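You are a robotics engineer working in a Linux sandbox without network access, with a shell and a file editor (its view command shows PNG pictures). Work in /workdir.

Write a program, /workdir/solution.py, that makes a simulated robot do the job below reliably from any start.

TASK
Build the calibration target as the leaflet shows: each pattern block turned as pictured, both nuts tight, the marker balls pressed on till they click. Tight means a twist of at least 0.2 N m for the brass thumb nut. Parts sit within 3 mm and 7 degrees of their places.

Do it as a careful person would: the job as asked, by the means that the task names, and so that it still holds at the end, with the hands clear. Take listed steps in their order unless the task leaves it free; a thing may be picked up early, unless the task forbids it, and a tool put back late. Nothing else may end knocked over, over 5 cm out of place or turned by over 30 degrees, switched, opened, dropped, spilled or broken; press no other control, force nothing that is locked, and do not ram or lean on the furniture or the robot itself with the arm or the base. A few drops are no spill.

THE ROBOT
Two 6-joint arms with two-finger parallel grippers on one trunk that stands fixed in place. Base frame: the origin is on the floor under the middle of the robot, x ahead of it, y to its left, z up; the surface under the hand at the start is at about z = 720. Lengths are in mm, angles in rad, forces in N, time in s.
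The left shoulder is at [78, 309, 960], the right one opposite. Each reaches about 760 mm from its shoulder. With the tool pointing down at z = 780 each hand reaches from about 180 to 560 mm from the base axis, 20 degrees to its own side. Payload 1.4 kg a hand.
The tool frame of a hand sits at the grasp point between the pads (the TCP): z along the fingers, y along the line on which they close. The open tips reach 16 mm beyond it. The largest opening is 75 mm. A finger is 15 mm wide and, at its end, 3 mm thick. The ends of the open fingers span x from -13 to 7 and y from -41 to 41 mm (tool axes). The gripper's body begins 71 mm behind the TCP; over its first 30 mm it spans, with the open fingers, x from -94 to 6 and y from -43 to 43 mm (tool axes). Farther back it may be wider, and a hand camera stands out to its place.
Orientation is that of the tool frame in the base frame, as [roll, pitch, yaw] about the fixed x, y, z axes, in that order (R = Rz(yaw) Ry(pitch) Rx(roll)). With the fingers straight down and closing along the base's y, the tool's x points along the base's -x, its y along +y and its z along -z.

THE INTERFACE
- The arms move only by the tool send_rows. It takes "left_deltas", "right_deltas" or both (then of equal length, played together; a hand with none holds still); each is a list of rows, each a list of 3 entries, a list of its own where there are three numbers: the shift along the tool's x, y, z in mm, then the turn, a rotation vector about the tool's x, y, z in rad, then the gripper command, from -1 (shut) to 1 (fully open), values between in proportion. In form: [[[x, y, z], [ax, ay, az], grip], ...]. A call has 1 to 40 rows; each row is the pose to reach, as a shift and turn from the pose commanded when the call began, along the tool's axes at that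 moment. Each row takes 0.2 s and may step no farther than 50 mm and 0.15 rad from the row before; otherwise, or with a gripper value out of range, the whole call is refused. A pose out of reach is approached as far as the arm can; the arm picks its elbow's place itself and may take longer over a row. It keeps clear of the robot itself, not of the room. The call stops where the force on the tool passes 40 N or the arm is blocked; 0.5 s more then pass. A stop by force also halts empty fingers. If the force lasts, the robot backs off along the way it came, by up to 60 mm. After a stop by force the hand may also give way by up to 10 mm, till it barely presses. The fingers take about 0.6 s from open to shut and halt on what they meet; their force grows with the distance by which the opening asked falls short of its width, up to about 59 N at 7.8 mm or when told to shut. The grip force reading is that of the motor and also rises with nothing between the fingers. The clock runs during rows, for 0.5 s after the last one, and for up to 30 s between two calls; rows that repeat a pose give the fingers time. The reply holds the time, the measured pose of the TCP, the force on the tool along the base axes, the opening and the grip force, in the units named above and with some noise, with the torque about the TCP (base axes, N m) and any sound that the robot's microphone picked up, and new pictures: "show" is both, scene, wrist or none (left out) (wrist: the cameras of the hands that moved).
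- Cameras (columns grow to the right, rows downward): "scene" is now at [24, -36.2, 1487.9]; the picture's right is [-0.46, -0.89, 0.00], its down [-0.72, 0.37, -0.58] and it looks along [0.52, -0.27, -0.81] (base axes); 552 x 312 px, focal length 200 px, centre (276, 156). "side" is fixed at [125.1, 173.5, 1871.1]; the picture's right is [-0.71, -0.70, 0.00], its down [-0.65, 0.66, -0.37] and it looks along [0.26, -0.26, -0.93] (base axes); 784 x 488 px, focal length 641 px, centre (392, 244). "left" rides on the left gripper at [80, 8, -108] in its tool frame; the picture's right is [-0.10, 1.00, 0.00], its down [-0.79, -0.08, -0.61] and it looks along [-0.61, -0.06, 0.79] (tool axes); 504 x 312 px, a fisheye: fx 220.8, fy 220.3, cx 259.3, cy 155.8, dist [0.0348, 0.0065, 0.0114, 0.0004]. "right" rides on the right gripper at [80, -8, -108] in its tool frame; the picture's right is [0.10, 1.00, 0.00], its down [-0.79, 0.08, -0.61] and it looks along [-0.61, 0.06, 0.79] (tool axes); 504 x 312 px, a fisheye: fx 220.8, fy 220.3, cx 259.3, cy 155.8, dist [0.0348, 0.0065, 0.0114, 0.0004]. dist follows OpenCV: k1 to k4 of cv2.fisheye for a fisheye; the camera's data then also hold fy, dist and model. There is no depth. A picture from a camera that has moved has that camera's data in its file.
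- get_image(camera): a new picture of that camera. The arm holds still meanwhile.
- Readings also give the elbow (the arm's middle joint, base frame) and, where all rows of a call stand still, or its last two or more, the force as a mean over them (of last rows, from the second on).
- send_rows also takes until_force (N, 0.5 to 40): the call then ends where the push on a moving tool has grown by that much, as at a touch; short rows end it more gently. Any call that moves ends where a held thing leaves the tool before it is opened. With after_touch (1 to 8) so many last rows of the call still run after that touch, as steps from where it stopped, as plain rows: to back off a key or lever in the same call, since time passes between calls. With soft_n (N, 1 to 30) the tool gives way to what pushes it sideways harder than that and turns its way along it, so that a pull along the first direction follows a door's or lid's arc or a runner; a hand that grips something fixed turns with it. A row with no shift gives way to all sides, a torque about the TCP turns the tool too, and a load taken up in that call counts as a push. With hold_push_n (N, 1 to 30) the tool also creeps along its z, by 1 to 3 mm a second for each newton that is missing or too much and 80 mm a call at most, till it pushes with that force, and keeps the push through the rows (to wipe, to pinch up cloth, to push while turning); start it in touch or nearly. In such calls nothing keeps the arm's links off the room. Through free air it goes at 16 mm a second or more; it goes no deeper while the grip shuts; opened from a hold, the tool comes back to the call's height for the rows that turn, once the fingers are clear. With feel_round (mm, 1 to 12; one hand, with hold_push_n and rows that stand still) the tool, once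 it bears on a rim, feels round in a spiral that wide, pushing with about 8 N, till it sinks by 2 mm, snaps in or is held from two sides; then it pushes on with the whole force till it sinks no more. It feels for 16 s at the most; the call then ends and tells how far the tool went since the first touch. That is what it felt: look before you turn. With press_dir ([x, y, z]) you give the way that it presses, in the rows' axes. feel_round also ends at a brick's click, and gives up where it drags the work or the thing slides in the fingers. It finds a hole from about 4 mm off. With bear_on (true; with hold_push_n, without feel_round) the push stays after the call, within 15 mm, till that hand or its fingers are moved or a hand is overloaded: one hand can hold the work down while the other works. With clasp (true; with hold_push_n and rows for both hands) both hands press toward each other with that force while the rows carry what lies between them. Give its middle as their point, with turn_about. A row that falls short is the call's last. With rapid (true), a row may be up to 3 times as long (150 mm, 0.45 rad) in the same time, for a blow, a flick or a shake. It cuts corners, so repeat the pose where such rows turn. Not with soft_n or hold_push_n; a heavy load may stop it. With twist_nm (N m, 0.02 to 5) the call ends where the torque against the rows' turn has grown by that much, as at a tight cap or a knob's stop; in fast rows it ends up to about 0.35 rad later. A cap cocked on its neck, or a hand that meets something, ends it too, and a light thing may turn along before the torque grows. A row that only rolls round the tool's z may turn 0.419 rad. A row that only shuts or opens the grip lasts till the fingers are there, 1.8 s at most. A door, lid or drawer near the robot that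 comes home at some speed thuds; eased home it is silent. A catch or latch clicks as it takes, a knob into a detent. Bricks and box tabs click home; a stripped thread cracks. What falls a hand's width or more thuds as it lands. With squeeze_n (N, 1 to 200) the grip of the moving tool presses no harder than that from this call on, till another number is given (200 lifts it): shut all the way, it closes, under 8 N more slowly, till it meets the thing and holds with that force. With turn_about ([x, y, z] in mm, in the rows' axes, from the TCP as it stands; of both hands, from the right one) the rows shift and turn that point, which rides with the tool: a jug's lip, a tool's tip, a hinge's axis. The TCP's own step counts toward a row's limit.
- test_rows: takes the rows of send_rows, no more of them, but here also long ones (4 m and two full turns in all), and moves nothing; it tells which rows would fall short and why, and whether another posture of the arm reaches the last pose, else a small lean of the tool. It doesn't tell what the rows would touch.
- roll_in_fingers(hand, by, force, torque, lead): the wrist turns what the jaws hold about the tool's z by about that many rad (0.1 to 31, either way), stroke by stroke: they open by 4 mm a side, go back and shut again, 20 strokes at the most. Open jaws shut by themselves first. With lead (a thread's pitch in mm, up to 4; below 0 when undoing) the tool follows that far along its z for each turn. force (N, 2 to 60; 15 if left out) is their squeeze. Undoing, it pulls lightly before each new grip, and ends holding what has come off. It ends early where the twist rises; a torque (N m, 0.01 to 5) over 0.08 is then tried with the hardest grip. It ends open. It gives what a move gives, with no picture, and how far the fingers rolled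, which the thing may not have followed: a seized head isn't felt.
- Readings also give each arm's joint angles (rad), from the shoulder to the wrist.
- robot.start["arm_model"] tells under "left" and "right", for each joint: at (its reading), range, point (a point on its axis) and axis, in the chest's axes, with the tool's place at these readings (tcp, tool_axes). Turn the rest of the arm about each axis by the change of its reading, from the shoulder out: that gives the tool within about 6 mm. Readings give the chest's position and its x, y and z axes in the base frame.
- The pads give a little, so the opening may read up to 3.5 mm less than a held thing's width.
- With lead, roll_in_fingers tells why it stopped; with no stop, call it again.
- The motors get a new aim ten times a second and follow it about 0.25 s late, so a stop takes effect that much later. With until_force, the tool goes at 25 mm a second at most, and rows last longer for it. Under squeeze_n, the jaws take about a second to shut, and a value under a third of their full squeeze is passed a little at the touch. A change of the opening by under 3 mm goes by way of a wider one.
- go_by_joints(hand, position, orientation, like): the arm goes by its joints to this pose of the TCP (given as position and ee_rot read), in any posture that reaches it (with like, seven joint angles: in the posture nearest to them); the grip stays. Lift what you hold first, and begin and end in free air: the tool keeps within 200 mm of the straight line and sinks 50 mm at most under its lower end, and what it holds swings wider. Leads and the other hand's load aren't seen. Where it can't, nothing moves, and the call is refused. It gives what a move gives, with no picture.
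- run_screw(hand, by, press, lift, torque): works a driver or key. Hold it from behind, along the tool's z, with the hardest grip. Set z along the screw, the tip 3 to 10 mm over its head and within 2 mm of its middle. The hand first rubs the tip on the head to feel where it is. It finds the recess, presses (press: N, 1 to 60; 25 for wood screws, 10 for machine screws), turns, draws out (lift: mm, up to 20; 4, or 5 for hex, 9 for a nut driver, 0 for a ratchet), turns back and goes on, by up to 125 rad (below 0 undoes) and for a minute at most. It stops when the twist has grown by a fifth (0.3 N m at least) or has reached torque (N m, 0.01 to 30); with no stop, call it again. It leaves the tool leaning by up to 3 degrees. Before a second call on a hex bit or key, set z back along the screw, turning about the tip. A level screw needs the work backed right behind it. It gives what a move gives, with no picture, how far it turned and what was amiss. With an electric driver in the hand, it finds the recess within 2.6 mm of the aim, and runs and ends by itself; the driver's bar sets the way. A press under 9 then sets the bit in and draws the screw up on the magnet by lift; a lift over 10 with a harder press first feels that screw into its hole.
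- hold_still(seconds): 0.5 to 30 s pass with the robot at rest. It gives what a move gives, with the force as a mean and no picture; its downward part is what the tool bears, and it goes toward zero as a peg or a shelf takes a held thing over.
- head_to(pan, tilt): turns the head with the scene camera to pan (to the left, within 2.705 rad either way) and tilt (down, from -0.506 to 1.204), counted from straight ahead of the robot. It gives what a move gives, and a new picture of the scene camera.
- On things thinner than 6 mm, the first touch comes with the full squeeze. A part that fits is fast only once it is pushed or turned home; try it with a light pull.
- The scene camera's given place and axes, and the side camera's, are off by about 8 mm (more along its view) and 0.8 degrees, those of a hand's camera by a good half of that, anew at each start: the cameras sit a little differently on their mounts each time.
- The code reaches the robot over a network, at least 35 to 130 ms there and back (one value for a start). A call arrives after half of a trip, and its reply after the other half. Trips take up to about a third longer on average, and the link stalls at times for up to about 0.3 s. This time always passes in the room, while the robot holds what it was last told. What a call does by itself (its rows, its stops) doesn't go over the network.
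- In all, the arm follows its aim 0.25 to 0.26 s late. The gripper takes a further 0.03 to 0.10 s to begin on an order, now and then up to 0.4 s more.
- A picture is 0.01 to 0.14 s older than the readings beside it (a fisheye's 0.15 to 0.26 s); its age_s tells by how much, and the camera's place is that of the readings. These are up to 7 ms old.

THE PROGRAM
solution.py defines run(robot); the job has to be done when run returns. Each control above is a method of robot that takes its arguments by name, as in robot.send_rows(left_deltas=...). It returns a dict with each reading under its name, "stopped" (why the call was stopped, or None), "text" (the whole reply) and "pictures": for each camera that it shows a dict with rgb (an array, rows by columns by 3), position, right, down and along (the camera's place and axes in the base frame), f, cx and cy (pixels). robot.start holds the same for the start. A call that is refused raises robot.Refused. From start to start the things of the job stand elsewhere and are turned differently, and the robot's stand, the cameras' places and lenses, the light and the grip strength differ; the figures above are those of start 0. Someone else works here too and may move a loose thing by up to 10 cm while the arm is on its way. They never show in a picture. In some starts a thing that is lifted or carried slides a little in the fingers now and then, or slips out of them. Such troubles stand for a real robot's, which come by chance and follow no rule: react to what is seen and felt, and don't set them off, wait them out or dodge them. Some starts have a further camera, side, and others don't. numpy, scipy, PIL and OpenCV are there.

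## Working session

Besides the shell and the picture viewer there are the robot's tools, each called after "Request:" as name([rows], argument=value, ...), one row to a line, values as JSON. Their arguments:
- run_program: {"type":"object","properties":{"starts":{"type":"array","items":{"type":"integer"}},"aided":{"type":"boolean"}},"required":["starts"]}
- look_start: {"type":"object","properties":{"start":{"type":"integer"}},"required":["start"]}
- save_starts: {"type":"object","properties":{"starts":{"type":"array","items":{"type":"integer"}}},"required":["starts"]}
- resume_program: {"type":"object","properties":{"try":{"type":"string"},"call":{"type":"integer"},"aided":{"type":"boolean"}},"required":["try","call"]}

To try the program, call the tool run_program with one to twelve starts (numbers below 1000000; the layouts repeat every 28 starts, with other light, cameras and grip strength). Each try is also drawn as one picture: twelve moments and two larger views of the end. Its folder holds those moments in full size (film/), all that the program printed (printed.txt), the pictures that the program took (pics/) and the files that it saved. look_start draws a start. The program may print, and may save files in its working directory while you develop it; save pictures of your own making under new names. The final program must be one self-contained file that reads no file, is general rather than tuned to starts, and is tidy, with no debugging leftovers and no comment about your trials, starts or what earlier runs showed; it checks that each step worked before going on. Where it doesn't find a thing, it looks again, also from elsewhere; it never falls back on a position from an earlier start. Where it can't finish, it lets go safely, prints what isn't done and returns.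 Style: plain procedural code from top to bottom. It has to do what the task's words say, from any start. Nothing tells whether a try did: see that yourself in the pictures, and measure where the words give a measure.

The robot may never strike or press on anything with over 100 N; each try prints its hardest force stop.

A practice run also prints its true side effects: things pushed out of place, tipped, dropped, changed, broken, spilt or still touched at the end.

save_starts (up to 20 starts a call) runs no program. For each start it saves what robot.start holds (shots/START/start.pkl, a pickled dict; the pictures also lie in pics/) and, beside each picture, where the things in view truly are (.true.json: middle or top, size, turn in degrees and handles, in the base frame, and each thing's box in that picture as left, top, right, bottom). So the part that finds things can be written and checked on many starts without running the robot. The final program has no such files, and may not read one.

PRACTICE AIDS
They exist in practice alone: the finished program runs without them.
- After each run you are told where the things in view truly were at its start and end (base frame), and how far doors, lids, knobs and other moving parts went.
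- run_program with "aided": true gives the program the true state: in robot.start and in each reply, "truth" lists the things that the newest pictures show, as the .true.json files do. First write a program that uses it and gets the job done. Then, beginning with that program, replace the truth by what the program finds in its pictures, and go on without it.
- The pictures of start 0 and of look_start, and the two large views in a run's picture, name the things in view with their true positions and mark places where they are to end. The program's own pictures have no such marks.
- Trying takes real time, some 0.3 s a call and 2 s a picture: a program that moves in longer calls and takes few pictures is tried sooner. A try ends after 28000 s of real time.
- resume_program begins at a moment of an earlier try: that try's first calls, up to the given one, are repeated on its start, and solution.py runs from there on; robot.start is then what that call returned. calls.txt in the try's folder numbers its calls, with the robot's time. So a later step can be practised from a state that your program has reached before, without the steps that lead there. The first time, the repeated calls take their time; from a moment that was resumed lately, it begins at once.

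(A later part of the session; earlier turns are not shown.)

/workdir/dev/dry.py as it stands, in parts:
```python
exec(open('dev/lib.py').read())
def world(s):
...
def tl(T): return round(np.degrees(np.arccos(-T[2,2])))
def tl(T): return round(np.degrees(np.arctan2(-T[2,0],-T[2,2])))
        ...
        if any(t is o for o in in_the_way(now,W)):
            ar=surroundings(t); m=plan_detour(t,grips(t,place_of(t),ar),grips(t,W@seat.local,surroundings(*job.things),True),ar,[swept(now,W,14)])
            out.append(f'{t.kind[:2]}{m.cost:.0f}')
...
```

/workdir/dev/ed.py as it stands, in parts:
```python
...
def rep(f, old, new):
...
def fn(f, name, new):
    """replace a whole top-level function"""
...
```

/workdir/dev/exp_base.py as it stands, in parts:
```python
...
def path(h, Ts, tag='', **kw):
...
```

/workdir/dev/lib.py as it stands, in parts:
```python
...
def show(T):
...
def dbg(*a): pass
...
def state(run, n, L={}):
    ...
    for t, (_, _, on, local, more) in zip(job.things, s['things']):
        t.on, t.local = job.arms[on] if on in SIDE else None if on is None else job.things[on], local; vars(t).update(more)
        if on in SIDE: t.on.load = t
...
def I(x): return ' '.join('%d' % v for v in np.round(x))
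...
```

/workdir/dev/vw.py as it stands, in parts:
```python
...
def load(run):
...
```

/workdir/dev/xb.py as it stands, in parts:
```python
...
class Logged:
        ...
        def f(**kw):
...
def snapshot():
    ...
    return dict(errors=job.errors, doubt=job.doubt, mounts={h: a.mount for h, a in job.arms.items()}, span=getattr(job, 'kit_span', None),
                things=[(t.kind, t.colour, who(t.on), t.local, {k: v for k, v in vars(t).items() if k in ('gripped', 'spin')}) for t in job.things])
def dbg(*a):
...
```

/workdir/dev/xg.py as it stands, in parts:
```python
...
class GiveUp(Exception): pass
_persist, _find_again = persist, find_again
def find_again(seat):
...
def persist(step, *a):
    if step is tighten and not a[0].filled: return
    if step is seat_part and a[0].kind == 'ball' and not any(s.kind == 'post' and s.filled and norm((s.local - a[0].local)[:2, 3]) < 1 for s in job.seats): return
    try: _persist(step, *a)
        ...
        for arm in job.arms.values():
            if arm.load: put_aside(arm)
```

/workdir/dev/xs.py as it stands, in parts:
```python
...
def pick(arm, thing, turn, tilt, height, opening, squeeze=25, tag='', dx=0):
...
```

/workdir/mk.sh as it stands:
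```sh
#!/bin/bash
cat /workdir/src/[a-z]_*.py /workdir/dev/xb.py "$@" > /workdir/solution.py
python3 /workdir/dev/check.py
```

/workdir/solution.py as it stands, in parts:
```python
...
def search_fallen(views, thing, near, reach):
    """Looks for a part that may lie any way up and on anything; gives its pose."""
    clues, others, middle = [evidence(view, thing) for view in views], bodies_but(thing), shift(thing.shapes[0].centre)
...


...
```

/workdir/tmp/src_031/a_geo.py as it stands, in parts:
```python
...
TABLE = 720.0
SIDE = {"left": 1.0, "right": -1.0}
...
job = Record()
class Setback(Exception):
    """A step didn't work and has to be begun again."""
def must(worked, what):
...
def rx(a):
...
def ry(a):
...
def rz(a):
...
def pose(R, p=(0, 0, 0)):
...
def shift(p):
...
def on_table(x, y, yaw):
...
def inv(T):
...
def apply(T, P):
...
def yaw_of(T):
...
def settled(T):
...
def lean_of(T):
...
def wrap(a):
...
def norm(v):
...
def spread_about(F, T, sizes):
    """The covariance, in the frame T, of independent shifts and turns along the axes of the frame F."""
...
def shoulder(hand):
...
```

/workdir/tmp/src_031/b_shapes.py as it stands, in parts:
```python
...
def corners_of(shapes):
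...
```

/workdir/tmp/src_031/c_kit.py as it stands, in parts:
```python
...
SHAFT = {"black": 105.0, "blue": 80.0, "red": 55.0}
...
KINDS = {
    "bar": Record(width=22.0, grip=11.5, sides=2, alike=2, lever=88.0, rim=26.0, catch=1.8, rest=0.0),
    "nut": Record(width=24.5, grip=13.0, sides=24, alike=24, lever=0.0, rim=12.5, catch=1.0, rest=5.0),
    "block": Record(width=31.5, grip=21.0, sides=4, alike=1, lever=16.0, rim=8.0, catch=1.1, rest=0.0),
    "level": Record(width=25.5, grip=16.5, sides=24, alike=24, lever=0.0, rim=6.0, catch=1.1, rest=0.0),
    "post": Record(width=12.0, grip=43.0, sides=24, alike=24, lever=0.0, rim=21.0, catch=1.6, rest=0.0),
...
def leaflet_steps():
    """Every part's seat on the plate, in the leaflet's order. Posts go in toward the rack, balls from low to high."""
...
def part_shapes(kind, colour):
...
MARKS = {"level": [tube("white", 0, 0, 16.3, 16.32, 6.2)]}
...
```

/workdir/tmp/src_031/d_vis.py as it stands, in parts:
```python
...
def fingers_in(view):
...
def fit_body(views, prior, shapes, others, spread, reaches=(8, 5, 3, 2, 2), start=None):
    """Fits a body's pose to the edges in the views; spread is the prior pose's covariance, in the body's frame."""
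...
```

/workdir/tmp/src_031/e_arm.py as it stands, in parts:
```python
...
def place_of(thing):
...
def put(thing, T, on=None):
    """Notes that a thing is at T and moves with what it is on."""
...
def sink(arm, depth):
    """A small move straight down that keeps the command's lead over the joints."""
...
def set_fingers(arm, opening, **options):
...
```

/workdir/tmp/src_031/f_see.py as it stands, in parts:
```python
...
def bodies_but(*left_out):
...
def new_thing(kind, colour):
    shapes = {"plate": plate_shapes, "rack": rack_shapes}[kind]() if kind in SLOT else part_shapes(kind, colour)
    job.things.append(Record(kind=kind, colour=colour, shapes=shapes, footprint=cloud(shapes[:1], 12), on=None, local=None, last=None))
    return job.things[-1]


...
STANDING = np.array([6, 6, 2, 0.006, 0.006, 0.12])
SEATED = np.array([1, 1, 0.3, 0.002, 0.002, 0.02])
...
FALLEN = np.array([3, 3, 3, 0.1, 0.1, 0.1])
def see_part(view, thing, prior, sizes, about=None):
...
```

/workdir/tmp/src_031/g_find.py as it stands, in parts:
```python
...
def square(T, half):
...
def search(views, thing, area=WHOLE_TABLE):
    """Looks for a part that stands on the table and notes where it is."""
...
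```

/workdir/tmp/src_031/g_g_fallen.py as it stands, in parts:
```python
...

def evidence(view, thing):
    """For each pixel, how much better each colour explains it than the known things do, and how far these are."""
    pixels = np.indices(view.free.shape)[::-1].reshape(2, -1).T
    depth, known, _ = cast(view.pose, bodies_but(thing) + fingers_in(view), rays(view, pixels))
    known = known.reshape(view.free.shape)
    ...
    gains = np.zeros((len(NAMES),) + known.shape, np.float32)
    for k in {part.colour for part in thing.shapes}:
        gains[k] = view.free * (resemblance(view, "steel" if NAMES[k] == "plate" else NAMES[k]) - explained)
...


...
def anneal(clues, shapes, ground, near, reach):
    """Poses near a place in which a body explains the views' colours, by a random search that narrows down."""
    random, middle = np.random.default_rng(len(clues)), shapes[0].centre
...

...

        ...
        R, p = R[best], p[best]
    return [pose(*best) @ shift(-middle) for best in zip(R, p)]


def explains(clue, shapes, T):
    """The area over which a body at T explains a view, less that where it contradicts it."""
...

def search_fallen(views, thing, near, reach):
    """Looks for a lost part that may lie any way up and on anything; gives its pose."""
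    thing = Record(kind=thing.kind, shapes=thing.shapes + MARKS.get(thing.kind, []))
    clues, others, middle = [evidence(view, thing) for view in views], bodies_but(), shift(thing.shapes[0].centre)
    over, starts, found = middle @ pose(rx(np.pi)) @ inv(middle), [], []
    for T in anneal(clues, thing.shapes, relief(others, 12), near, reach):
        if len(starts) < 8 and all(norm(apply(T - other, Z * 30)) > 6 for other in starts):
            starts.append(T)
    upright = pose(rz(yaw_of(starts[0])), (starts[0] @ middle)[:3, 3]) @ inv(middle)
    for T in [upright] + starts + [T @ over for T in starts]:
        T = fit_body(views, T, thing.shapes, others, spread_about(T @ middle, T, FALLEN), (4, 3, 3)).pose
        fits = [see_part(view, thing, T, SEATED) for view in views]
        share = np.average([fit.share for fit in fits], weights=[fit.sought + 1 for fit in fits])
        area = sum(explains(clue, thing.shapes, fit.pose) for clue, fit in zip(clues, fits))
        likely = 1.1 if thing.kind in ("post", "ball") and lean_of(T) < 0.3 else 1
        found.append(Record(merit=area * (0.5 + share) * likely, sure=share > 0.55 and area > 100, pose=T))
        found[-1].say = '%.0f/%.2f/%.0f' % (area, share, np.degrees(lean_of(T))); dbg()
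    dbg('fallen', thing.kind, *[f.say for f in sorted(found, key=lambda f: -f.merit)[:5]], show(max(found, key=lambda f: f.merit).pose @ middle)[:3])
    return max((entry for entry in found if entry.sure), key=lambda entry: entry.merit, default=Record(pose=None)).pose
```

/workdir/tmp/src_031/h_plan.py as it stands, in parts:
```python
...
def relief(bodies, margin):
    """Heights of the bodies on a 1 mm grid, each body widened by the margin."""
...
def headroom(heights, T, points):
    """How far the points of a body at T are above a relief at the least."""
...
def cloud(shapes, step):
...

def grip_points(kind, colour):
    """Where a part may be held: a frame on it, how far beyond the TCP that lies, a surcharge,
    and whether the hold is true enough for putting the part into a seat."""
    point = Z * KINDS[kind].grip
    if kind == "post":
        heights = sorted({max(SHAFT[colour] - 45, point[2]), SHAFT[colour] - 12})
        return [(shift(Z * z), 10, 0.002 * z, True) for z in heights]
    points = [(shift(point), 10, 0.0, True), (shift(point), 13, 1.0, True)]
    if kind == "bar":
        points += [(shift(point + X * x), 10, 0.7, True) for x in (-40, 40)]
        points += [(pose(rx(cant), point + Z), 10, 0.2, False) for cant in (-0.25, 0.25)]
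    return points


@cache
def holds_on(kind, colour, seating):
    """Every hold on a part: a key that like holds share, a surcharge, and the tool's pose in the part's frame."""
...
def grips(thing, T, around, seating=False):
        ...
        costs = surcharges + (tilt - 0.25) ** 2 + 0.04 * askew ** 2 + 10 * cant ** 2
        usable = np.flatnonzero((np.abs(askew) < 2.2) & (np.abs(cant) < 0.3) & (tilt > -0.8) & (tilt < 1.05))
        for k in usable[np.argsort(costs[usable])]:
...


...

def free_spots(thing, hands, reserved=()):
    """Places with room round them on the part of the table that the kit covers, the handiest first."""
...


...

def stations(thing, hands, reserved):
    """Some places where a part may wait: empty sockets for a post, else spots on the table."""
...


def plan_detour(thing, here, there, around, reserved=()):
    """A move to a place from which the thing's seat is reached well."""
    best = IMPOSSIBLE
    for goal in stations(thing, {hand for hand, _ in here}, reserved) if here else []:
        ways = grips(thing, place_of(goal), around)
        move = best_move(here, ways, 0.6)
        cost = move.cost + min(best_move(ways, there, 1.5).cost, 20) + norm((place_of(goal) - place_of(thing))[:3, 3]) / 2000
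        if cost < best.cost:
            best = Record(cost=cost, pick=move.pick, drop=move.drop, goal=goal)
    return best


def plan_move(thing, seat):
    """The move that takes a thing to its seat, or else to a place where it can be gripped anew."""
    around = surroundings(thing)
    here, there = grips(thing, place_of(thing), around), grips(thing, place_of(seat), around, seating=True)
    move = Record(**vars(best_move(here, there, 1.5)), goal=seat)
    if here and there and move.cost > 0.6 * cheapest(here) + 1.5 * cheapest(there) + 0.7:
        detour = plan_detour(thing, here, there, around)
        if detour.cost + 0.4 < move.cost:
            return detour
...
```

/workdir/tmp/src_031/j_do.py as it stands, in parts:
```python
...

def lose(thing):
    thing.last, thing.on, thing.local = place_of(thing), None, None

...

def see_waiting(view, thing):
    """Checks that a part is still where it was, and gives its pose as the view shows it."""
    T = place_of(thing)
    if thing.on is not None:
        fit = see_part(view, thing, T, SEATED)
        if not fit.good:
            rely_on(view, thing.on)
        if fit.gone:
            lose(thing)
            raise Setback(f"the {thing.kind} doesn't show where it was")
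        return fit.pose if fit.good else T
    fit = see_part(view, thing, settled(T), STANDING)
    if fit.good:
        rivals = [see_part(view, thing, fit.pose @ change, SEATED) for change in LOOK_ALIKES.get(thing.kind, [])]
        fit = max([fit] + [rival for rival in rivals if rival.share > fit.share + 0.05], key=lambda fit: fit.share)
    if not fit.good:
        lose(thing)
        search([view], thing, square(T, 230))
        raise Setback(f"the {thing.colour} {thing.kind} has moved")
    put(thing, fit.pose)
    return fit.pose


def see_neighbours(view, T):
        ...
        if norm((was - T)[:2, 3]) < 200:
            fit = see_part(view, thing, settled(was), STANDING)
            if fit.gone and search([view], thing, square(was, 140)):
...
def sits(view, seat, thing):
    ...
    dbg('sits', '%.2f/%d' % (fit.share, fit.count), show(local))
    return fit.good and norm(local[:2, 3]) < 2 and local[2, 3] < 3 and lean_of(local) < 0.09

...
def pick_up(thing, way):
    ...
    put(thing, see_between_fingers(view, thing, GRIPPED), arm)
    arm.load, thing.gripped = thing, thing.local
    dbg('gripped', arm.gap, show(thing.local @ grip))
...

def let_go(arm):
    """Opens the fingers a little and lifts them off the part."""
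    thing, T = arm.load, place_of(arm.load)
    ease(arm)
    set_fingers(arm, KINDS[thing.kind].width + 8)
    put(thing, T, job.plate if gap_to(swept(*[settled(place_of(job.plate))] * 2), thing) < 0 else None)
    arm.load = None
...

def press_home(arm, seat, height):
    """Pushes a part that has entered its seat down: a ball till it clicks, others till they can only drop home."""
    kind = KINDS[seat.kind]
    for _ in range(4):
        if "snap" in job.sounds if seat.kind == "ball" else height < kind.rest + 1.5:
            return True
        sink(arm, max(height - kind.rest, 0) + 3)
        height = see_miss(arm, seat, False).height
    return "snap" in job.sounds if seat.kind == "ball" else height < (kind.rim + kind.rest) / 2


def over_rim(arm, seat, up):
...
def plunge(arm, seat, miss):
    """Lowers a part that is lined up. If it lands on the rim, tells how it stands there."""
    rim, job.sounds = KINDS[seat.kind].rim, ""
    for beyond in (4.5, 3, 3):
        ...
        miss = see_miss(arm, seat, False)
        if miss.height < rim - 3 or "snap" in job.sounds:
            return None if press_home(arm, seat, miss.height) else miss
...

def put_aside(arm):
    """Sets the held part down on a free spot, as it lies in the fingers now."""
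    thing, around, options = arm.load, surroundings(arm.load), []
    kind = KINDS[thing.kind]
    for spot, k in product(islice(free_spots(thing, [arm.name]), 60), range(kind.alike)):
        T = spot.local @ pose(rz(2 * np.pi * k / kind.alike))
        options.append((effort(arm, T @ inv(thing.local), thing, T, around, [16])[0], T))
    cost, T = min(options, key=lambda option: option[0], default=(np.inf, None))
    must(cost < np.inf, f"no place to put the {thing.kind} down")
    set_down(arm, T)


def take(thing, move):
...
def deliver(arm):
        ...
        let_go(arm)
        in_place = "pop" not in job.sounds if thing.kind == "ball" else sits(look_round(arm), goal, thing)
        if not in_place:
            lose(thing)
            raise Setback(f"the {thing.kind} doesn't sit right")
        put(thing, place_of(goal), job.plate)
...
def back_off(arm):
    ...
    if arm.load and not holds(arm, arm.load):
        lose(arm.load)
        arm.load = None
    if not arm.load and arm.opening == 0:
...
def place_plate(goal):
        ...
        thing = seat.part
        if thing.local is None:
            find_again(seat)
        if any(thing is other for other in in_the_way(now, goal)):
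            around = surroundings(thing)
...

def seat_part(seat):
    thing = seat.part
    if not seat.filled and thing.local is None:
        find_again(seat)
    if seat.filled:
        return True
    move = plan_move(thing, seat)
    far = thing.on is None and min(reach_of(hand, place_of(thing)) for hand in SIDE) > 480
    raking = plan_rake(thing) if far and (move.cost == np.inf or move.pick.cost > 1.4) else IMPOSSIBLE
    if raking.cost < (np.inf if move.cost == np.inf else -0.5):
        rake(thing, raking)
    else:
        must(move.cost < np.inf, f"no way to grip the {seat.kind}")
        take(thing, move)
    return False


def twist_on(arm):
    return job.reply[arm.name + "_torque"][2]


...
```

```bash
cd /workdir; export OMP_NUM_THREADS=1 OPENBLAS_NUM_THREADS=1; python3 - <<'E'
import sys; sys.path.insert(0,'dev')
from ed import *
G='src/g_find.py'; F='src/g_g_fallen.py'
s=open(F).read(); s=s[:s.index('def search_fallen')]+'''def search_fallen(views, thing, near, reach):
    """Looks for a part that may lie any way up and on anything, and notes where it is."""
    if len(views) < 2:
        return False
    thing.on = thing.local = None
    model, others = Record(kind=thing.kind, shapes=thing.shapes + MARKS.get(thing.kind, [])), bodies_but()
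    clues, middle, starts, found = [evidence(view, model) for view in views], shift(model.shapes[0].centre), [], []
    for T in anneal(clues, model.shapes, relief(others, 12), near, reach):
        if len(starts) < 8 and all(norm(apply(T - other, Z * 30)) > 6 for other in starts):
            starts.append(T)
    guesses = [(T @ pose(rx(flip)), FALLEN, 1) for T in starts for flip in (0, np.pi)]
    for T, sizes, odds in guesses + [(pose(rz(yaw_of(T)), T[:3, 3]), STANDING, 1.04) for T in starts]:
        T = fit_body(views, T @ inv(middle), model.shapes, others, spread_about(T, T @ inv(middle), sizes), (4, 3, 3)).pose
        fits = [see_part(view, model, T, SEATED) for view in views]
        share = np.average([fit.share for fit in fits], weights=[fit.sought + 1 for fit in fits])
        area = sum(explains(clue, model.shapes, fit.pose) for clue, fit in zip(clues, fits))
        if share > 0.55 and area > 100:
            found.append((area * (0.5 + share) * odds, T))
    dbg('fallen', thing.kind, *['%.0f/%.0f' % (m, np.degrees(lean_of(T))) for m, T in sorted(found, key=lambda f: -f[0])[:8]], found and show(max(found, key=lambda f: f[0])[1] @ middle)[:3])
    if found:
        T = max(found, key=lambda entry: entry[0])[1]
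        put(thing, resting(thing, T @ pose(rz(np.arctan2(T[2, 1], T[2, 0]))) if KINDS[thing.kind].alike > 4 else T))
    return bool(found)


def resting(thing, T):
    """A part's pose, made exactly upright on the table if it nearly is."""
    return settled(T) if np.abs(apply(T - settled(T), corners_of(thing.shapes))).max() < 6 else T


'''
open(F,'w').write(s)
rep(F,"return [pose(*best) @ shift(-middle) for best in zip(R, p)]","return [pose(*best) for best in zip(R, p)]")
rep(F,'"""Poses near a place in which a body explains','"""Poses of its middle, near a place, in which a body explains')
rep(F,"def evidence(view, thing):","def evidence(view, shapes):")
rep(F,"bodies_but(thing) + fingers_in(view)","bodies_but() + fingers_in(view)")
rep(F,"for part in thing.shapes}","for part in shapes}")
rep(F,"evidence(view, model)","evidence(view, model.shapes)")
rep(F,'''    if len(views) < 2:
        return False
    thing.on = thing.local = None
''','''    if len(views) < 2:
        return False
''')
rep(F,"Looks for a part that may lie","Looks for a lost part that may lie")
rep('f',"footprint=cloud(shapes[:1], 12), on=None, local=None, last=None))","footprint=cloud(shapes[:1], 12),\n                             on=None, local=None, last=None, upright=True))")
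fn('i','find_again','''
def lose(thing, upright):
    """Notes that a part isn't where it was, and whether it can be trusted to be still upright."""
    thing.last, thing.on, thing.local, thing.upright = place_of(thing), None, None, thing.upright and upright


def search_near(thing):
    """Looks for a lost part round its last place. One that may have tumbled is viewed again where it has got to."""
    p = apply(thing.last, thing.shapes[0].centre)
    views = close_views(p)
    if thing.upright and views and search(views, thing, square(thing.last, 200)):
        return True
    if not search_fallen(views, thing, p, 160):
        return False
    found = apply(thing.local, thing.shapes[0].centre)
    if norm((found - p)[:2]) < 40:
        return True
    lose(thing, False)
    return search_fallen((close_views(found) + views)[:4], thing, found, 30)


def search_table(thing, stations):
    views = tour(stations)
    if not (search(views, thing) or search_fallen(views, thing, [450, 0], 600)):
        return False
    if not thing.upright or lean_of(thing.local) > 0.3:
        lose(thing, False)
        if not search_near(thing):
            put(thing, thing.last)
    return True


def find_again(seat):
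    """Looks for a part that has gone: first round the place where it was last, then over the whole table.
    It may have dropped into its seat."""
    thing, kind = seat.part, KINDS[seat.kind]
    must(thing.last is not None and search_near(thing) or search_table(thing, SECOND_TOUR) or search_table(thing, TOUR),
         f"the {thing.colour} {thing.kind} isn't to be found")
    local, middle = inv(place_of(seat)) @ thing.local, thing.shapes[0].centre
    thing.upright = lean_of(local) < 0.3
    off = norm(apply(local, middle) - middle - Z * kind.rest) + 12 * lean_of(local)
    dbg('FOUND', thing.kind, show(thing.local), 'off', round(off, 1))
    if off < 4.5 and abs(wrap(kind.alike * yaw_of(local))) < 0.2 * kind.alike:
        put(thing, place_of(seat), job.plate)
        seat.filled = thing.kind != "ball" or clicked()


def clicked():
    """Whether the last that was heard of a ball is that it snapped on."""
    return job.sounds.rfind("snap") > job.sounds.rfind("pop")
''')
fn('j','lose','')
fn('j','see_waiting','''
def see_waiting(view, thing):
    """Checks that a part is still where it was, and gives its pose as the view shows it."""
    T = place_of(thing)
    if thing.on is not None:
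        fit = see_part(view, thing, T, SEATED)
        if not fit.good:
            rely_on(view, thing.on)
        if fit.gone:
            lose(thing, False)
            raise Setback(f"the {thing.kind} doesn't show where it was")
        return fit.pose if fit.good else T
    fit = see_part(view, thing, resting(thing, T), STANDING)
    if not fit.good:
        lose(thing, True)
        if thing.upright:
            search([view], thing, square(T, 230))
        raise Setback(f"the {thing.colour} {thing.kind} has moved")
    rivals = [see_part(view, thing, fit.pose @ change, SEATED) for change in LOOK_ALIKES.get(thing.kind, [])]
    put(thing, max([fit] + [rival for rival in rivals if rival.share > fit.share + 0.05], key=lambda fit: fit.share).pose)
    return thing.local
''')
rep('j',"fit = see_part(view, thing, settled(was), STANDING)","fit = see_part(view, thing, resting(thing, was), STANDING)")
rep('j',"return fit.good and norm(local[:2, 3]) < 2 and local[2, 3] < 3 and lean_of(local) < 0.09","return fit.good and fit.share > 0.77 and norm(local[:2, 3]) < 2 and local[2, 3] < 2 and lean_of(local) < 0.06")
rep('j','''    let_go(arm)
    see_waiting(look_round(arm), thing)
''','''    let_go(arm)
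    fit = see_part(look_round(arm), thing, resting(thing, place_of(thing)), STANDING)
    put(thing, fit.pose)
    if fit.share < 0.7 or not thing.upright:
        lose(thing, False)
''')
rep('j',"arm.load, thing.gripped = thing, thing.local","arm.load, thing.gripped, job.sounds = thing, thing.local, \"\"")
fn('j','press_home','''
def press_home(arm, seat, height):
    """Pushes a part that has entered its seat down: a ball till it clicks, others till they can only drop home."""
    kind = KINDS[seat.kind]
    for _ in range(7 if seat.kind == "ball" else 4):
        if clicked() if seat.kind == "ball" else height < kind.rest + 1.5:
            return True
        sink(arm, max(height - kind.rest, 0) + 3)
        height = see_miss(arm, seat, False).height
    return clicked() if seat.kind == "ball" else height < (kind.rim + kind.rest) / 2
''')
rep('j','''rim, job.sounds = KINDS[seat.kind].rim, ""''','rim = KINDS[seat.kind].rim')
rep('j','''if miss.height < rim - 3 or "snap" in job.sounds:''','if miss.height < rim - 3 or clicked():')
rep('j','''        in_place = "pop" not in job.sounds if thing.kind == "ball" else sits(look_round(arm), goal, thing)
        if not in_place:
            lose(thing)
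''','''        if not (clicked() if thing.kind == "ball" else sits(look_round(arm), goal, thing)):
            lose(thing, False)
''')
rep('j',"        lose(arm.load)\n","        lose(arm.load, False)\n")
rep('j','''    lose(thing)
    if search([look_round(arm)]''','''    lose(thing, True)
    if search([look_round(arm)]''')
fn('j','put_aside','''
def put_aside(arm):
    """Sets the held part down on a free spot, as it lies in the fingers now: upright if that can be done."""
    thing, around, alike = arm.load, surroundings(arm.load), KINDS[arm.load.kind].alike
    for lies in ways_to_lie(thing):
        poses = [spot.local @ pose(rz(2 * np.pi * k / alike))
                 for spot in islice(free_spots(thing, [arm.name], lies), 60) for k in range(alike)]
        costs = [effort(arm, T @ inv(thing.local), thing, T, around, [16])[0] for T in poses]
        if min(costs, default=np.inf) < np.inf:
            return set_down(arm, poses[np.argmin(costs)])
    raise Setback(f"no place to put the {thing.kind} down")
''')
rep('j','''    if fit.share < 0.7 or not thing.upright:''','''    if fit.share < 0.7 or not thing.upright or lean_of(T) > 0.3:''')
fn('j','seat_part','''
def seat_part(seat):
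    thing = seat.part
    if not seat.filled and thing.local is None:
        find_again(seat)
    if seat.filled:
        return True
    T, move = place_of(thing), plan_move(thing, seat)
    far = thing.upright and T[2, 3] < TABLE + 6 and thing.kind in ("block", "nut", "level", "bar") \\
        and min(reach_of(hand, T) for hand in SIDE) > 480
    raking = plan_rake(thing) if far and (move.cost == np.inf or move.pick.cost > 1.4) else IMPOSSIBLE
    if raking.cost < (np.inf if move.cost == np.inf else -0.5):
        rake(thing, raking)
    elif move.cost < np.inf:
        take(thing, move)
    else:
        lose(thing, True)
        raise Setback(f"no way to grip the {seat.kind}")
    return False
''')
rep('j','''        if thing.local is None:
            find_again(seat)
        if any(thing''','''        if thing.local is None and thing.last is not None:
            find_again(seat)
        if any(thing''')
# planner
fn('h','grip_points','''
def grip_points(kind, colour):
    """Where a part may be held: a frame on it, how far beyond the TCP that lies, a surcharge,
    and whether the hold is true enough for putting the part into a seat."""
    point = Z * KINDS[kind].grip
    if kind == "post":
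        heights = sorted({max(SHAFT[colour] - 45, point[2]), SHAFT[colour] - 12})
        return [(shift(Z * z), 10, 0.002 * z, True) for z in heights] + [(shift(Z * heights[0]), 16, 1.5, True)]
    points = [(shift(point), 10, 0.0, True), (shift(point), 13, 1.0, True)]
    if kind == "bar":
        points += [(shift(point + X * x), 10, 0.7, True) for x in (-40, 40)]
        points += [(pose(rx(cant), point + Z), 10, 0.2, False) for cant in (-0.25, 0.25)]
    elif kind != "ball":
        points += [(shift(2 * part_shapes(kind, colour)[0].centre - point - Z), 10, 1.5, False)]
    return points
''')
rep('h',"(np.abs(cant) < 0.3)","(np.abs(cant) < (0.3 if thing.upright else 0.55))")
fn('h','free_spots','''
def ways_to_lie(thing):
    """A part's poses on a spot of the table, in up to three groups: upright, on its side, upside down."""
    corners, middle = corners_of(thing.shapes), thing.shapes[0].centre
    sides = [ry(np.pi / 2) @ rz(k * np.pi / 2) for k in range(4 if thing.kind == "block" else 1)]
    groups = [[np.eye(3)], sides, [ry(np.pi)]][:{"bar": 1, "post": 2, "ball": 2}.get(thing.kind, 3)]
    return [[pose(R, -np.r_[R[:2] @ middle, (corners @ R[2]).min()]) for R in group] for group in groups]


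def free_spots(thing, hands, lies, reserved=()):
    """Places with room round them on the part of the table that the kit covers, the handiest first."""
    spots = np.array(list(product(range(260, 600, 25), np.arange(*job.kit_span, 25), [TABLE])))
    awkward = sum(np.abs(norm((spots - shoulder(hand))[:, :2]) - 380) for hand in hands)
    spots = spots[np.argsort(norm(spots - place_of(thing)[:3, 3]) + 3 * awkward)]
    yaws = np.arange(0, 2 * np.pi / (KINDS[thing.kind].alike if abs(lies[0][2, 2]) > 0.5 else 1) - 0.01, np.pi / 6)
    for margin in (26, 12) if thing.upright else (70, 45, 26, 12):
        heights = relief(bodies_but(thing) + list(reserved), margin)
        for (x, y, _), yaw, lie in product(spots, yaws, lies):
            T = on_table(x, y, yaw) @ lie
            if all(250 < reach_of(hand, T) < 540 for hand in hands) \\
                    and headroom(heights, T, thing.footprint) > -0.5 and on_known_table(apply(T, thing.footprint)):
                yield Record(on=None, local=T)
''')
fn('h','stations','''
def stations(thing, hands, lies, reserved):
    """Some places where a part may wait: empty sockets for an upright post, else spots on the table."""
    upright = lean_of(lies[0]) < 0.3
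    if thing.kind == "post" and upright:
        return [seat for seat in job.seats if seat.kind == "post" and not seat.filled]
    teams = [[hand] for hand in SIDE if hand in hands] + [list(SIDE)]
    count = 144 // KINDS[thing.kind].sides if upright else 48
    return [spot for team in teams for spot in islice(free_spots(thing, team, lies, reserved), count)]
''')
fn('h','plan_detour','''
def plan_detour(thing, here, there, around, reserved=()):
    """A move to a place from which the thing's seat is reached well. A part that can't be stood up at once
    is laid so that the next move can bring it nearer to upright."""
    best = IMPOSSIBLE
    for lies in ways_to_lie(thing) if here else []:
        onward = {}
        for goal in stations(thing, {hand for hand, _ in here}, lies, reserved):
            ways = grips(thing, place_of(goal), around)
            move, rest = best_move(here, ways, 0.6), min(best_move(ways, there, 1.5).cost, 100)
            cost = move.cost + rest + norm((place_of(goal) - place_of(thing))[:3, 3]) / 2000
            if cost < best.cost:
                best = Record(cost=cost, pick=move.pick, drop=move.drop, goal=goal)
            for key, way in ways.items():
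                onward[key] = Record(cost=min(way.cost + rest, onward.get(key, IMPOSSIBLE).cost))
        if best.cost < np.inf:
            break
        there = onward
    return best
''')
rep('dev/lib.py',"vars(t).update(more)","vars(t).update(more)")
rep('dev/xb.py',"if k in ('gripped', 'spin')","if k in ('gripped', 'spin', 'upright', 'last')")
E
./mk.sh dev/xg.py; cat dev/dry.py
```

```text
unused ['finger_shapes', 'os', 'sys']
attributes never set {'choice', 'uniform', 'default_rng', 'keep'}
exec(open('dev/lib.py').read())
def world(s):
    set_up(Record(start=pickle.load(open(f'shots/{s}/start.pkl','rb')))); P,K,tr=lay[s]
    job.plate=new_thing('plate','plate'); note_landmark(job.plate,P,0,0); job.rack=new_thing('rack','wood'); note_landmark(job.rack,K,0,0)
    job.keep_off.append((P,LEAFLET))
    for k,c in enumerate(["black", "blue", "blue", "red", "red"]):
        put(new_thing('post',c),K@shift([RACK_ROW,(k-2)*RACK_PITCH,RACK_TOP]),job.rack); put(new_thing('ball','pearl'),K@shift([-RACK_ROW,(k-2)*RACK_PITCH,RACK_TOP]),job.rack)
    for t in tr:
        c = t['name'].split()[0]; T = on_table(*t['centre'][:2], np.radians(t['yaw'] + 90))
        k=('block',c) if 'block' in t['name'] else {'striped':('bar','white'),'round':('level','lime'),'brass':('nut','brass')}.get(c)
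        if k: put(new_thing(*k),T)
    ys=np.concatenate([apply(place_of(t),t.footprint)[:,1] for t in job.things]); job.kit_span=ys.min(),ys.max()
def tl(T): return round(np.degrees(np.arccos(-T[2,2])))
def tl(T): return round(np.degrees(np.arctan2(-T[2,0],-T[2,2])))
if __name__=='__main__':
  for s in [int(a) for a in sys.argv[1:]]:
    t0=time.time(); world(s); seats=job.seats=leaflet_steps(); W=work_place(seats); now=place_of(job.plate); way=swept(now,W)
    out=[f'{s}: {lay[s][0][0,3]:.0f},{lay[s][0][1,3]:.0f}->{W[0,3]:.0f},{W[1,3]:.0f}']
    for seat in seats:
        t=seat.part
        if any(t is o for o in in_the_way(now,W)):
            ar=surroundings(t); m=plan_detour(t,grips(t,place_of(t),ar),grips(t,W@seat.local,surroundings(*job.things),True),ar,[swept(now,W,14)])
            out.append(f'{t.kind[:2]}{m.cost:.0f}')
            if m.cost<np.inf: put(t,m.goal.local)
    put(job.plate,W); out.append('|')
    for seat in seats:
        t=seat.part
        for k in range(4):
            m=plan_move(t,seat)
            if t.on is None and min(reach_of(h,place_of(t)) for h in SIDE)>480 and (m.cost==np.inf or m.pick.cost>1.4):
                r=plan_rake(t)
                if r.cost<(np.inf if m.cost==np.inf else -.5):
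                    q=joints_for(r.arm,place_of(t)@r.grip); out.append(f'RAKE{t.kind}({r.cost:.1f},{norm(r.way):.0f},t{np.arccos(-(place_of(t)@r.grip)[2,2]):.1f},q{np.round(q,1)})'); put(t,shift(r.way)@place_of(t)); continue
            if m.cost==np.inf: out.append('FAIL'+t.kind); break
            tilt=tl(place_of(t)@m.pick.grip)
            if m.goal is not seat or m.cost>1.5 or not 0<=tilt<40: out.append(f'{t.kind[:2]}{tilt}'+('' if m.goal is seat else '>')+(f'({m.cost:.1f})' if m.cost>1.5 else ''))
            if m.goal is seat: break
            put(t,place_of(m.goal),m.goal.on)
        put(t,place_of(seat),job.plate); seat.filled=True
        if t.kind=='nut':
            a,f,l=widest_stroke(seat)
            if f-l<2.5: out.append(f'[{f-l:.1f}]')
    print(*out,round(time.time()-t0),flush=True)
```

```bash
cd /workdir; export OMP_NUM_THREADS=1 OPENBLAS_NUM_THREADS=1; cat > dev/dry2.py <<'E'
"""dry2.py LAYOUT seed : planner on tumbled parts"""
__name__='x'; exec(open('dev/dry.py').read())
s=int(sys.argv[1]); rng=np.random.default_rng(int(sys.argv[2])); world(s); seats=job.seats=leaflet_steps(); W=work_place(seats); now=place_of(job.plate)
for seat in seats:
    t=seat.part
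    if any(t is o for o in in_the_way(now,W)):
        ar=surroundings(t); m=plan_detour(t,grips(t,place_of(t),ar),grips(t,W@seat.local,surroundings(*job.things),True),ar,[swept(now,W,14)])
        if m.cost<np.inf: put(t,m.goal.local)
put(job.plate,W)
for seat in seats:
    t=seat.part; c=t.shapes[0].centre; pts=cloud(t.shapes,4)
    if t.kind!='bar' and (len(sys.argv)<4 or t.kind in sys.argv[3:]):
      for lies in ways_to_lie(t)[1:]:
        H=relief(bodies_but(t),1); t0=time.time()
        for _ in range(3000):
            p=place_of(seat)[:2,3]+rng.normal(0,45,2); T=on_table(*p,rng.uniform(0,6.28))@lies[rng.integers(len(lies))]; T=shift(-Z*headroom(H,T,pts))@T
            if apply(T,pts)[:,2].min()<TABLE+(23 if t.kind=='block' else 15): break
        put(t,T); t.upright=False; out=[t.kind,I(apply(inv(W)@T,c)),'lean',round(np.degrees(lean_of(T))),':']
        for k in range(6):
            m=plan_move(t,seat)
            if m.cost==np.inf: out.append('FAIL'); break
            out.append(f'{m.pick.arm.name[0]}{tl(place_of(t)@m.pick.grip)}/{tl(place_of(m.goal)@m.drop.grip)}({m.cost:.1f})')
            if m.goal is seat: break
            put(t,place_of(m.goal),m.goal.on); t.upright=lean_of(place_of(t))<.3; out.append(f'@{I(place_of(t)[:2,3])} {np.degrees(lean_of(place_of(t))):.0f}')
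        print(*out,f'[{time.time()-t0:.0f}s]',flush=True)
    put(t,place_of(seat),job.plate); seat.filled=True
E
(timeout 550 python3 dev/dry2.py 0 1 > tmp/a.txt 2>&1 &); timeout 550 python3 dev/dry2.py 5 2 > tmp/b.txt 2>&1; sleep 20; cat tmp/a.txt tmp/b.txt
```

```text
nut 8 125 26 lean 90 : l-33/57(1.8) [25s]
nut -67 129 19 lean 180 : l49/-41(4.9) @330 80 90 l-33/57(1.4) [44s]
nut 19 -86 26 lean 90 : FAIL [0s]
nut -130 -173 5 lean 180 : r-41/49(5.1) @305 80 90 l-33/57(1.5) [43s]
block -77 102 38 lean 90 : r16/16(1.7) @279 78 90 l-41/49(1.3) [30s]
block -81 18 34 lean 180 : l57/-33(4.4) @379 103 90 l-41/49(1.3) [29s]
block -53 -9 38 lean 90 : r49/-41(1.2) @335 -462 0 r16/16(0.1) [10s]
block -61 3 34 lean 180 : r-41/49(4.5) @379 103 90 l-41/49(1.1) @360 113 0 r25/25(0.2) [35s]
block -54 2 38 lean 90 : l49/-41(2.8) @285 88 0 r16/16(0.1) [11s]
block -106 41 26 lean 180 : l49/-41(5.4) @285 76 90 l49/-41(1.2) @285 88 0 r16/16(0.2) [30s]
block -114 -60 16 lean 90 : r8/8(1.7) @404 -447 90 r-41/49(1.0) @410 -437 0 r16/16(0.1) [23s]
block -46 -90 34 lean 180 : r57/-33(4.2) @416 -426 90 r-41/49(1.0) @410 -412 0 r16/16(0.1) [26s]
block -49 -113 38 lean 90 : r49/-41(1.0) @410 -337 0 r16/16(0.1) [7s]
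block -132 -81 12 lean 180 : r-41/49(4.6) @379 103 90 l-41/49(1.1) @360 113 0 r25/25(0.2) [32s]
level 73 12 27 lean 90 : r16/16(2.8) @435 -329 90 r-41/49(1.6) [26s]
level 97 -19 22 lean 180 : r57/-33(5.0) @435 -395 90 r-41/49(1.6) [26s]
post 37 -106 20 lean 90 : r16/16(7.2) @435 -322 90 r-33/57(3.0) [15s]
post 81 -72 20 lean 90 : r-8/-8(7.8) @449 -338 90 r-33/57(3.0) [9s]
post 101 33 20 lean 90 : l-33/57(3.1) [1s]
post -2 139 20 lean 90 : l49/-41(1.6) @469 -16 0 r16/16(0.5) [1s]
post 13 110 20 lean 90 : FAIL [0s]
ball 80 -64 25 lean 90 : r16/16(2.7) @444 -321 90 r-33/57(1.4) [12s]
ball 34 81 25 lean 90 : FAIL [0s]
ball 96 -37 20 lean 90 : FAIL [0s]
ball -67 132 25 lean 90 : l49/-41(1.3) @310 88 0 r25/25(0.2) [6s]
ball 119 -37 11 lean 90 : FAIL [0s]
nut -118 169 12 lean 90 : l-33/57(1.4) [9s]
nut -23 123 19 lean 180 : l49/-41(5.1) @285 140 90 l-33/57(1.4) [43s]
nut -23 -124 26 lean 90 : r8/8(2.5) @310 -266 90 r-33/57(1.4) [35s]
nut -2 -128 19 lean 180 : r-41/49(4.9) @310 -416 90 r-33/57(1.4) [33s]
block -50 107 38 lean 90 : r49/-41(3.4) @310 200 0 l16/16(0.1) [10s]
block -23 185 12 lean 180 : l49/-41(5.0) @285 162 90 l-41/49(1.6) @310 175 0 l0/0(0.5) [31s]
block -136 -22 16 lean 90 : l16/16(1.8) @310 138 90 l-41/49(1.1) @310 150 0 l16/16(0.2) [31s]
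block -107 21 26 lean 180 : l49/-41(4.5) @285 138 90 l-41/49(1.1) @285 150 0 l16/16(0.2) [33s]
block -46 -13 38 lean 90 : l49/-41(1.2) @285 150 0 r16/16(0.2) [10s]
block -140 -5 12 lean 180 : r16/16(9.4) @485 -400 180 r-41/49(4.8) @310 138 90 l-41/49(1.2) @285 150 0 r16/16(0.2) [49s]
block -106 -115 16 lean 90 : r0/0(1.8) @441 -340 90 r-41/49(1.1) @435 -350 0 r16/16(0.2) [16s]
block -91 -24 34 lean 180 : r57/-33(4.5) @441 -340 90 r-41/49(1.0) @435 -350 0 r16/16(0.1) [27s]
block -114 -132 16 lean 90 : r49/-41(1.3) @410 -275 0 r16/16(0.1) [11s]
block -92 -98 34 lean 180 : r-41/49(4.3) @429 -361 90 r-41/49(1.4) @435 -375 0 r16/16(0.1) [25s]
level 71 23 27 lean 90 : r25/25(4.2) @435 -267 90 r-41/49(1.5) [30s]
level 126 -58 8 lean 180 : r49/-41(5.2) @435 -333 90 r-41/49(1.5) [32s]
post 46 -138 20 lean 90 : r49/-41(2.5) [2s]
post 153 -52 6 lean 90 : r0/0(7.7) @260 -128 90 r-33/57(3.1) [10s]
post 122 50 6 lean 90 : r41/41(7.8) @260 -178 90 r-33/57(3.2) [25s]
post 99 96 20 lean 90 : l16/16(7.5) @335 147 90 l-33/57(3.2) @469 44 0 l25/25(0.5) [13s]
post 24 197 16 lean 90 : FAIL [0s]
ball 120 -79 11 lean 90 : r0/0(2.7) @435 -257 90 r-33/57(1.4) [16s]
ball 78 94 25 lean 90 : l-33/57(4.7) [13s]
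ball 62 -167 11 lean 90 : r16/16(2.3) @435 -282 90 r-33/57(1.4) [11s]
```

```bash
cd /workdir; export OMP_NUM_THREADS=1 OPENBLAS_NUM_THREADS=1; python3 - <<'E'
import sys; sys.path.insert(0,'dev')
from ed import *
rep('h','''    elif kind != "ball":
''','''    elif kind == "ball":
        points += [(pose(rx(cant), point), 10, 2.0, False) for cant in (-0.6, -0.3, 0.3, 0.6)]
    else:
''')
rep('h','''    move = Record(**vars(best_move(here, there, 1.5)), goal=seat)
''','''    if not thing.upright and thing.kind != "post":
        return plan_detour(thing, here, there, around)
    move = Record(**vars(best_move(here, there, 1.5)), goal=seat)
''')
E
cat > dev/x17.py <<'E'

# dev: let parts fall on their way, to practise the recovery
_insert = insert
def insert(arm, seat):
    thing = arm.load; rng = np.random.default_rng(int(job.reply['clock'] * 10))
    if not getattr(thing, 'dropped', False) and rng.random() < 0.6:
        thing.dropped = True
        T = shift([*rng.normal(0, rng.choice([2, 8, 25]), 2), 0]) @ over_rim(arm, seat, 30)
        if thing.kind != 'bar' and rng.random() < .4:
            U = shift(Z * 15) @ T @ pose(ry(rng.choice([-.8, .8])))
            if strain(arm, U) < 3 and crowding(surroundings(thing), U, 40) < .1: T = U
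        travel(arm, T); set_fingers(arm, arm.gap + 8); set_fingers(arm, arm.gap); set_fingers(arm, 0); dbg('!! DROP', thing.kind, thing.colour, show(place_of(thing)))
    thing.dropped = True
    return _insert(arm, seat)
E
./mk.sh dev/xg.py dev/x17.py; (python3 dev/replay.py 30_119 30_121 30_135 30_130 31_112 31_113 27_3 27_4 27_5 27_8 27_12 27_15 27_16 27_18 27_20 27_22 27_25 27_27 > tmp/a.txt 2>&1 &) ; (python3 dev/dry.py $(seq 0 27) > tmp/b.txt 2>&1 &); sleep 120; cat tmp/a.txt tmp/b.txt
```

```text
unused ['finger_shapes', 'os', 'sys']
attributes never set {'keep', 'choice', 'default_rng', 'uniform'}
30_119 worst 15 baw:35 blg:38 blo:32 blp:39 bly:28 blw:41 lel:64 nub:63/60 nub:60
30_121 worst 9 baw:31/19/17 blg:45 blo:18/5 blp:51 bly:42 blw:37 lel:61 nub:63/47 nub:47
30_135 worst 10 baw:36/20/20 blg:38 blo:22/4 blp:48 bly:44 blw:37/10 lel:64 nub:64/60 nub:60
30_130 worst 7 baw:40/21/23 blg:43 blo:28 blp:43 bly:24 blw:22 lel:57 nub:66/56 nub:56
0: 546,-96->425,-120 ba0 nu0 bl0 bl0 | bl41 po33> po25> ba16> ba41 ba41 77
```

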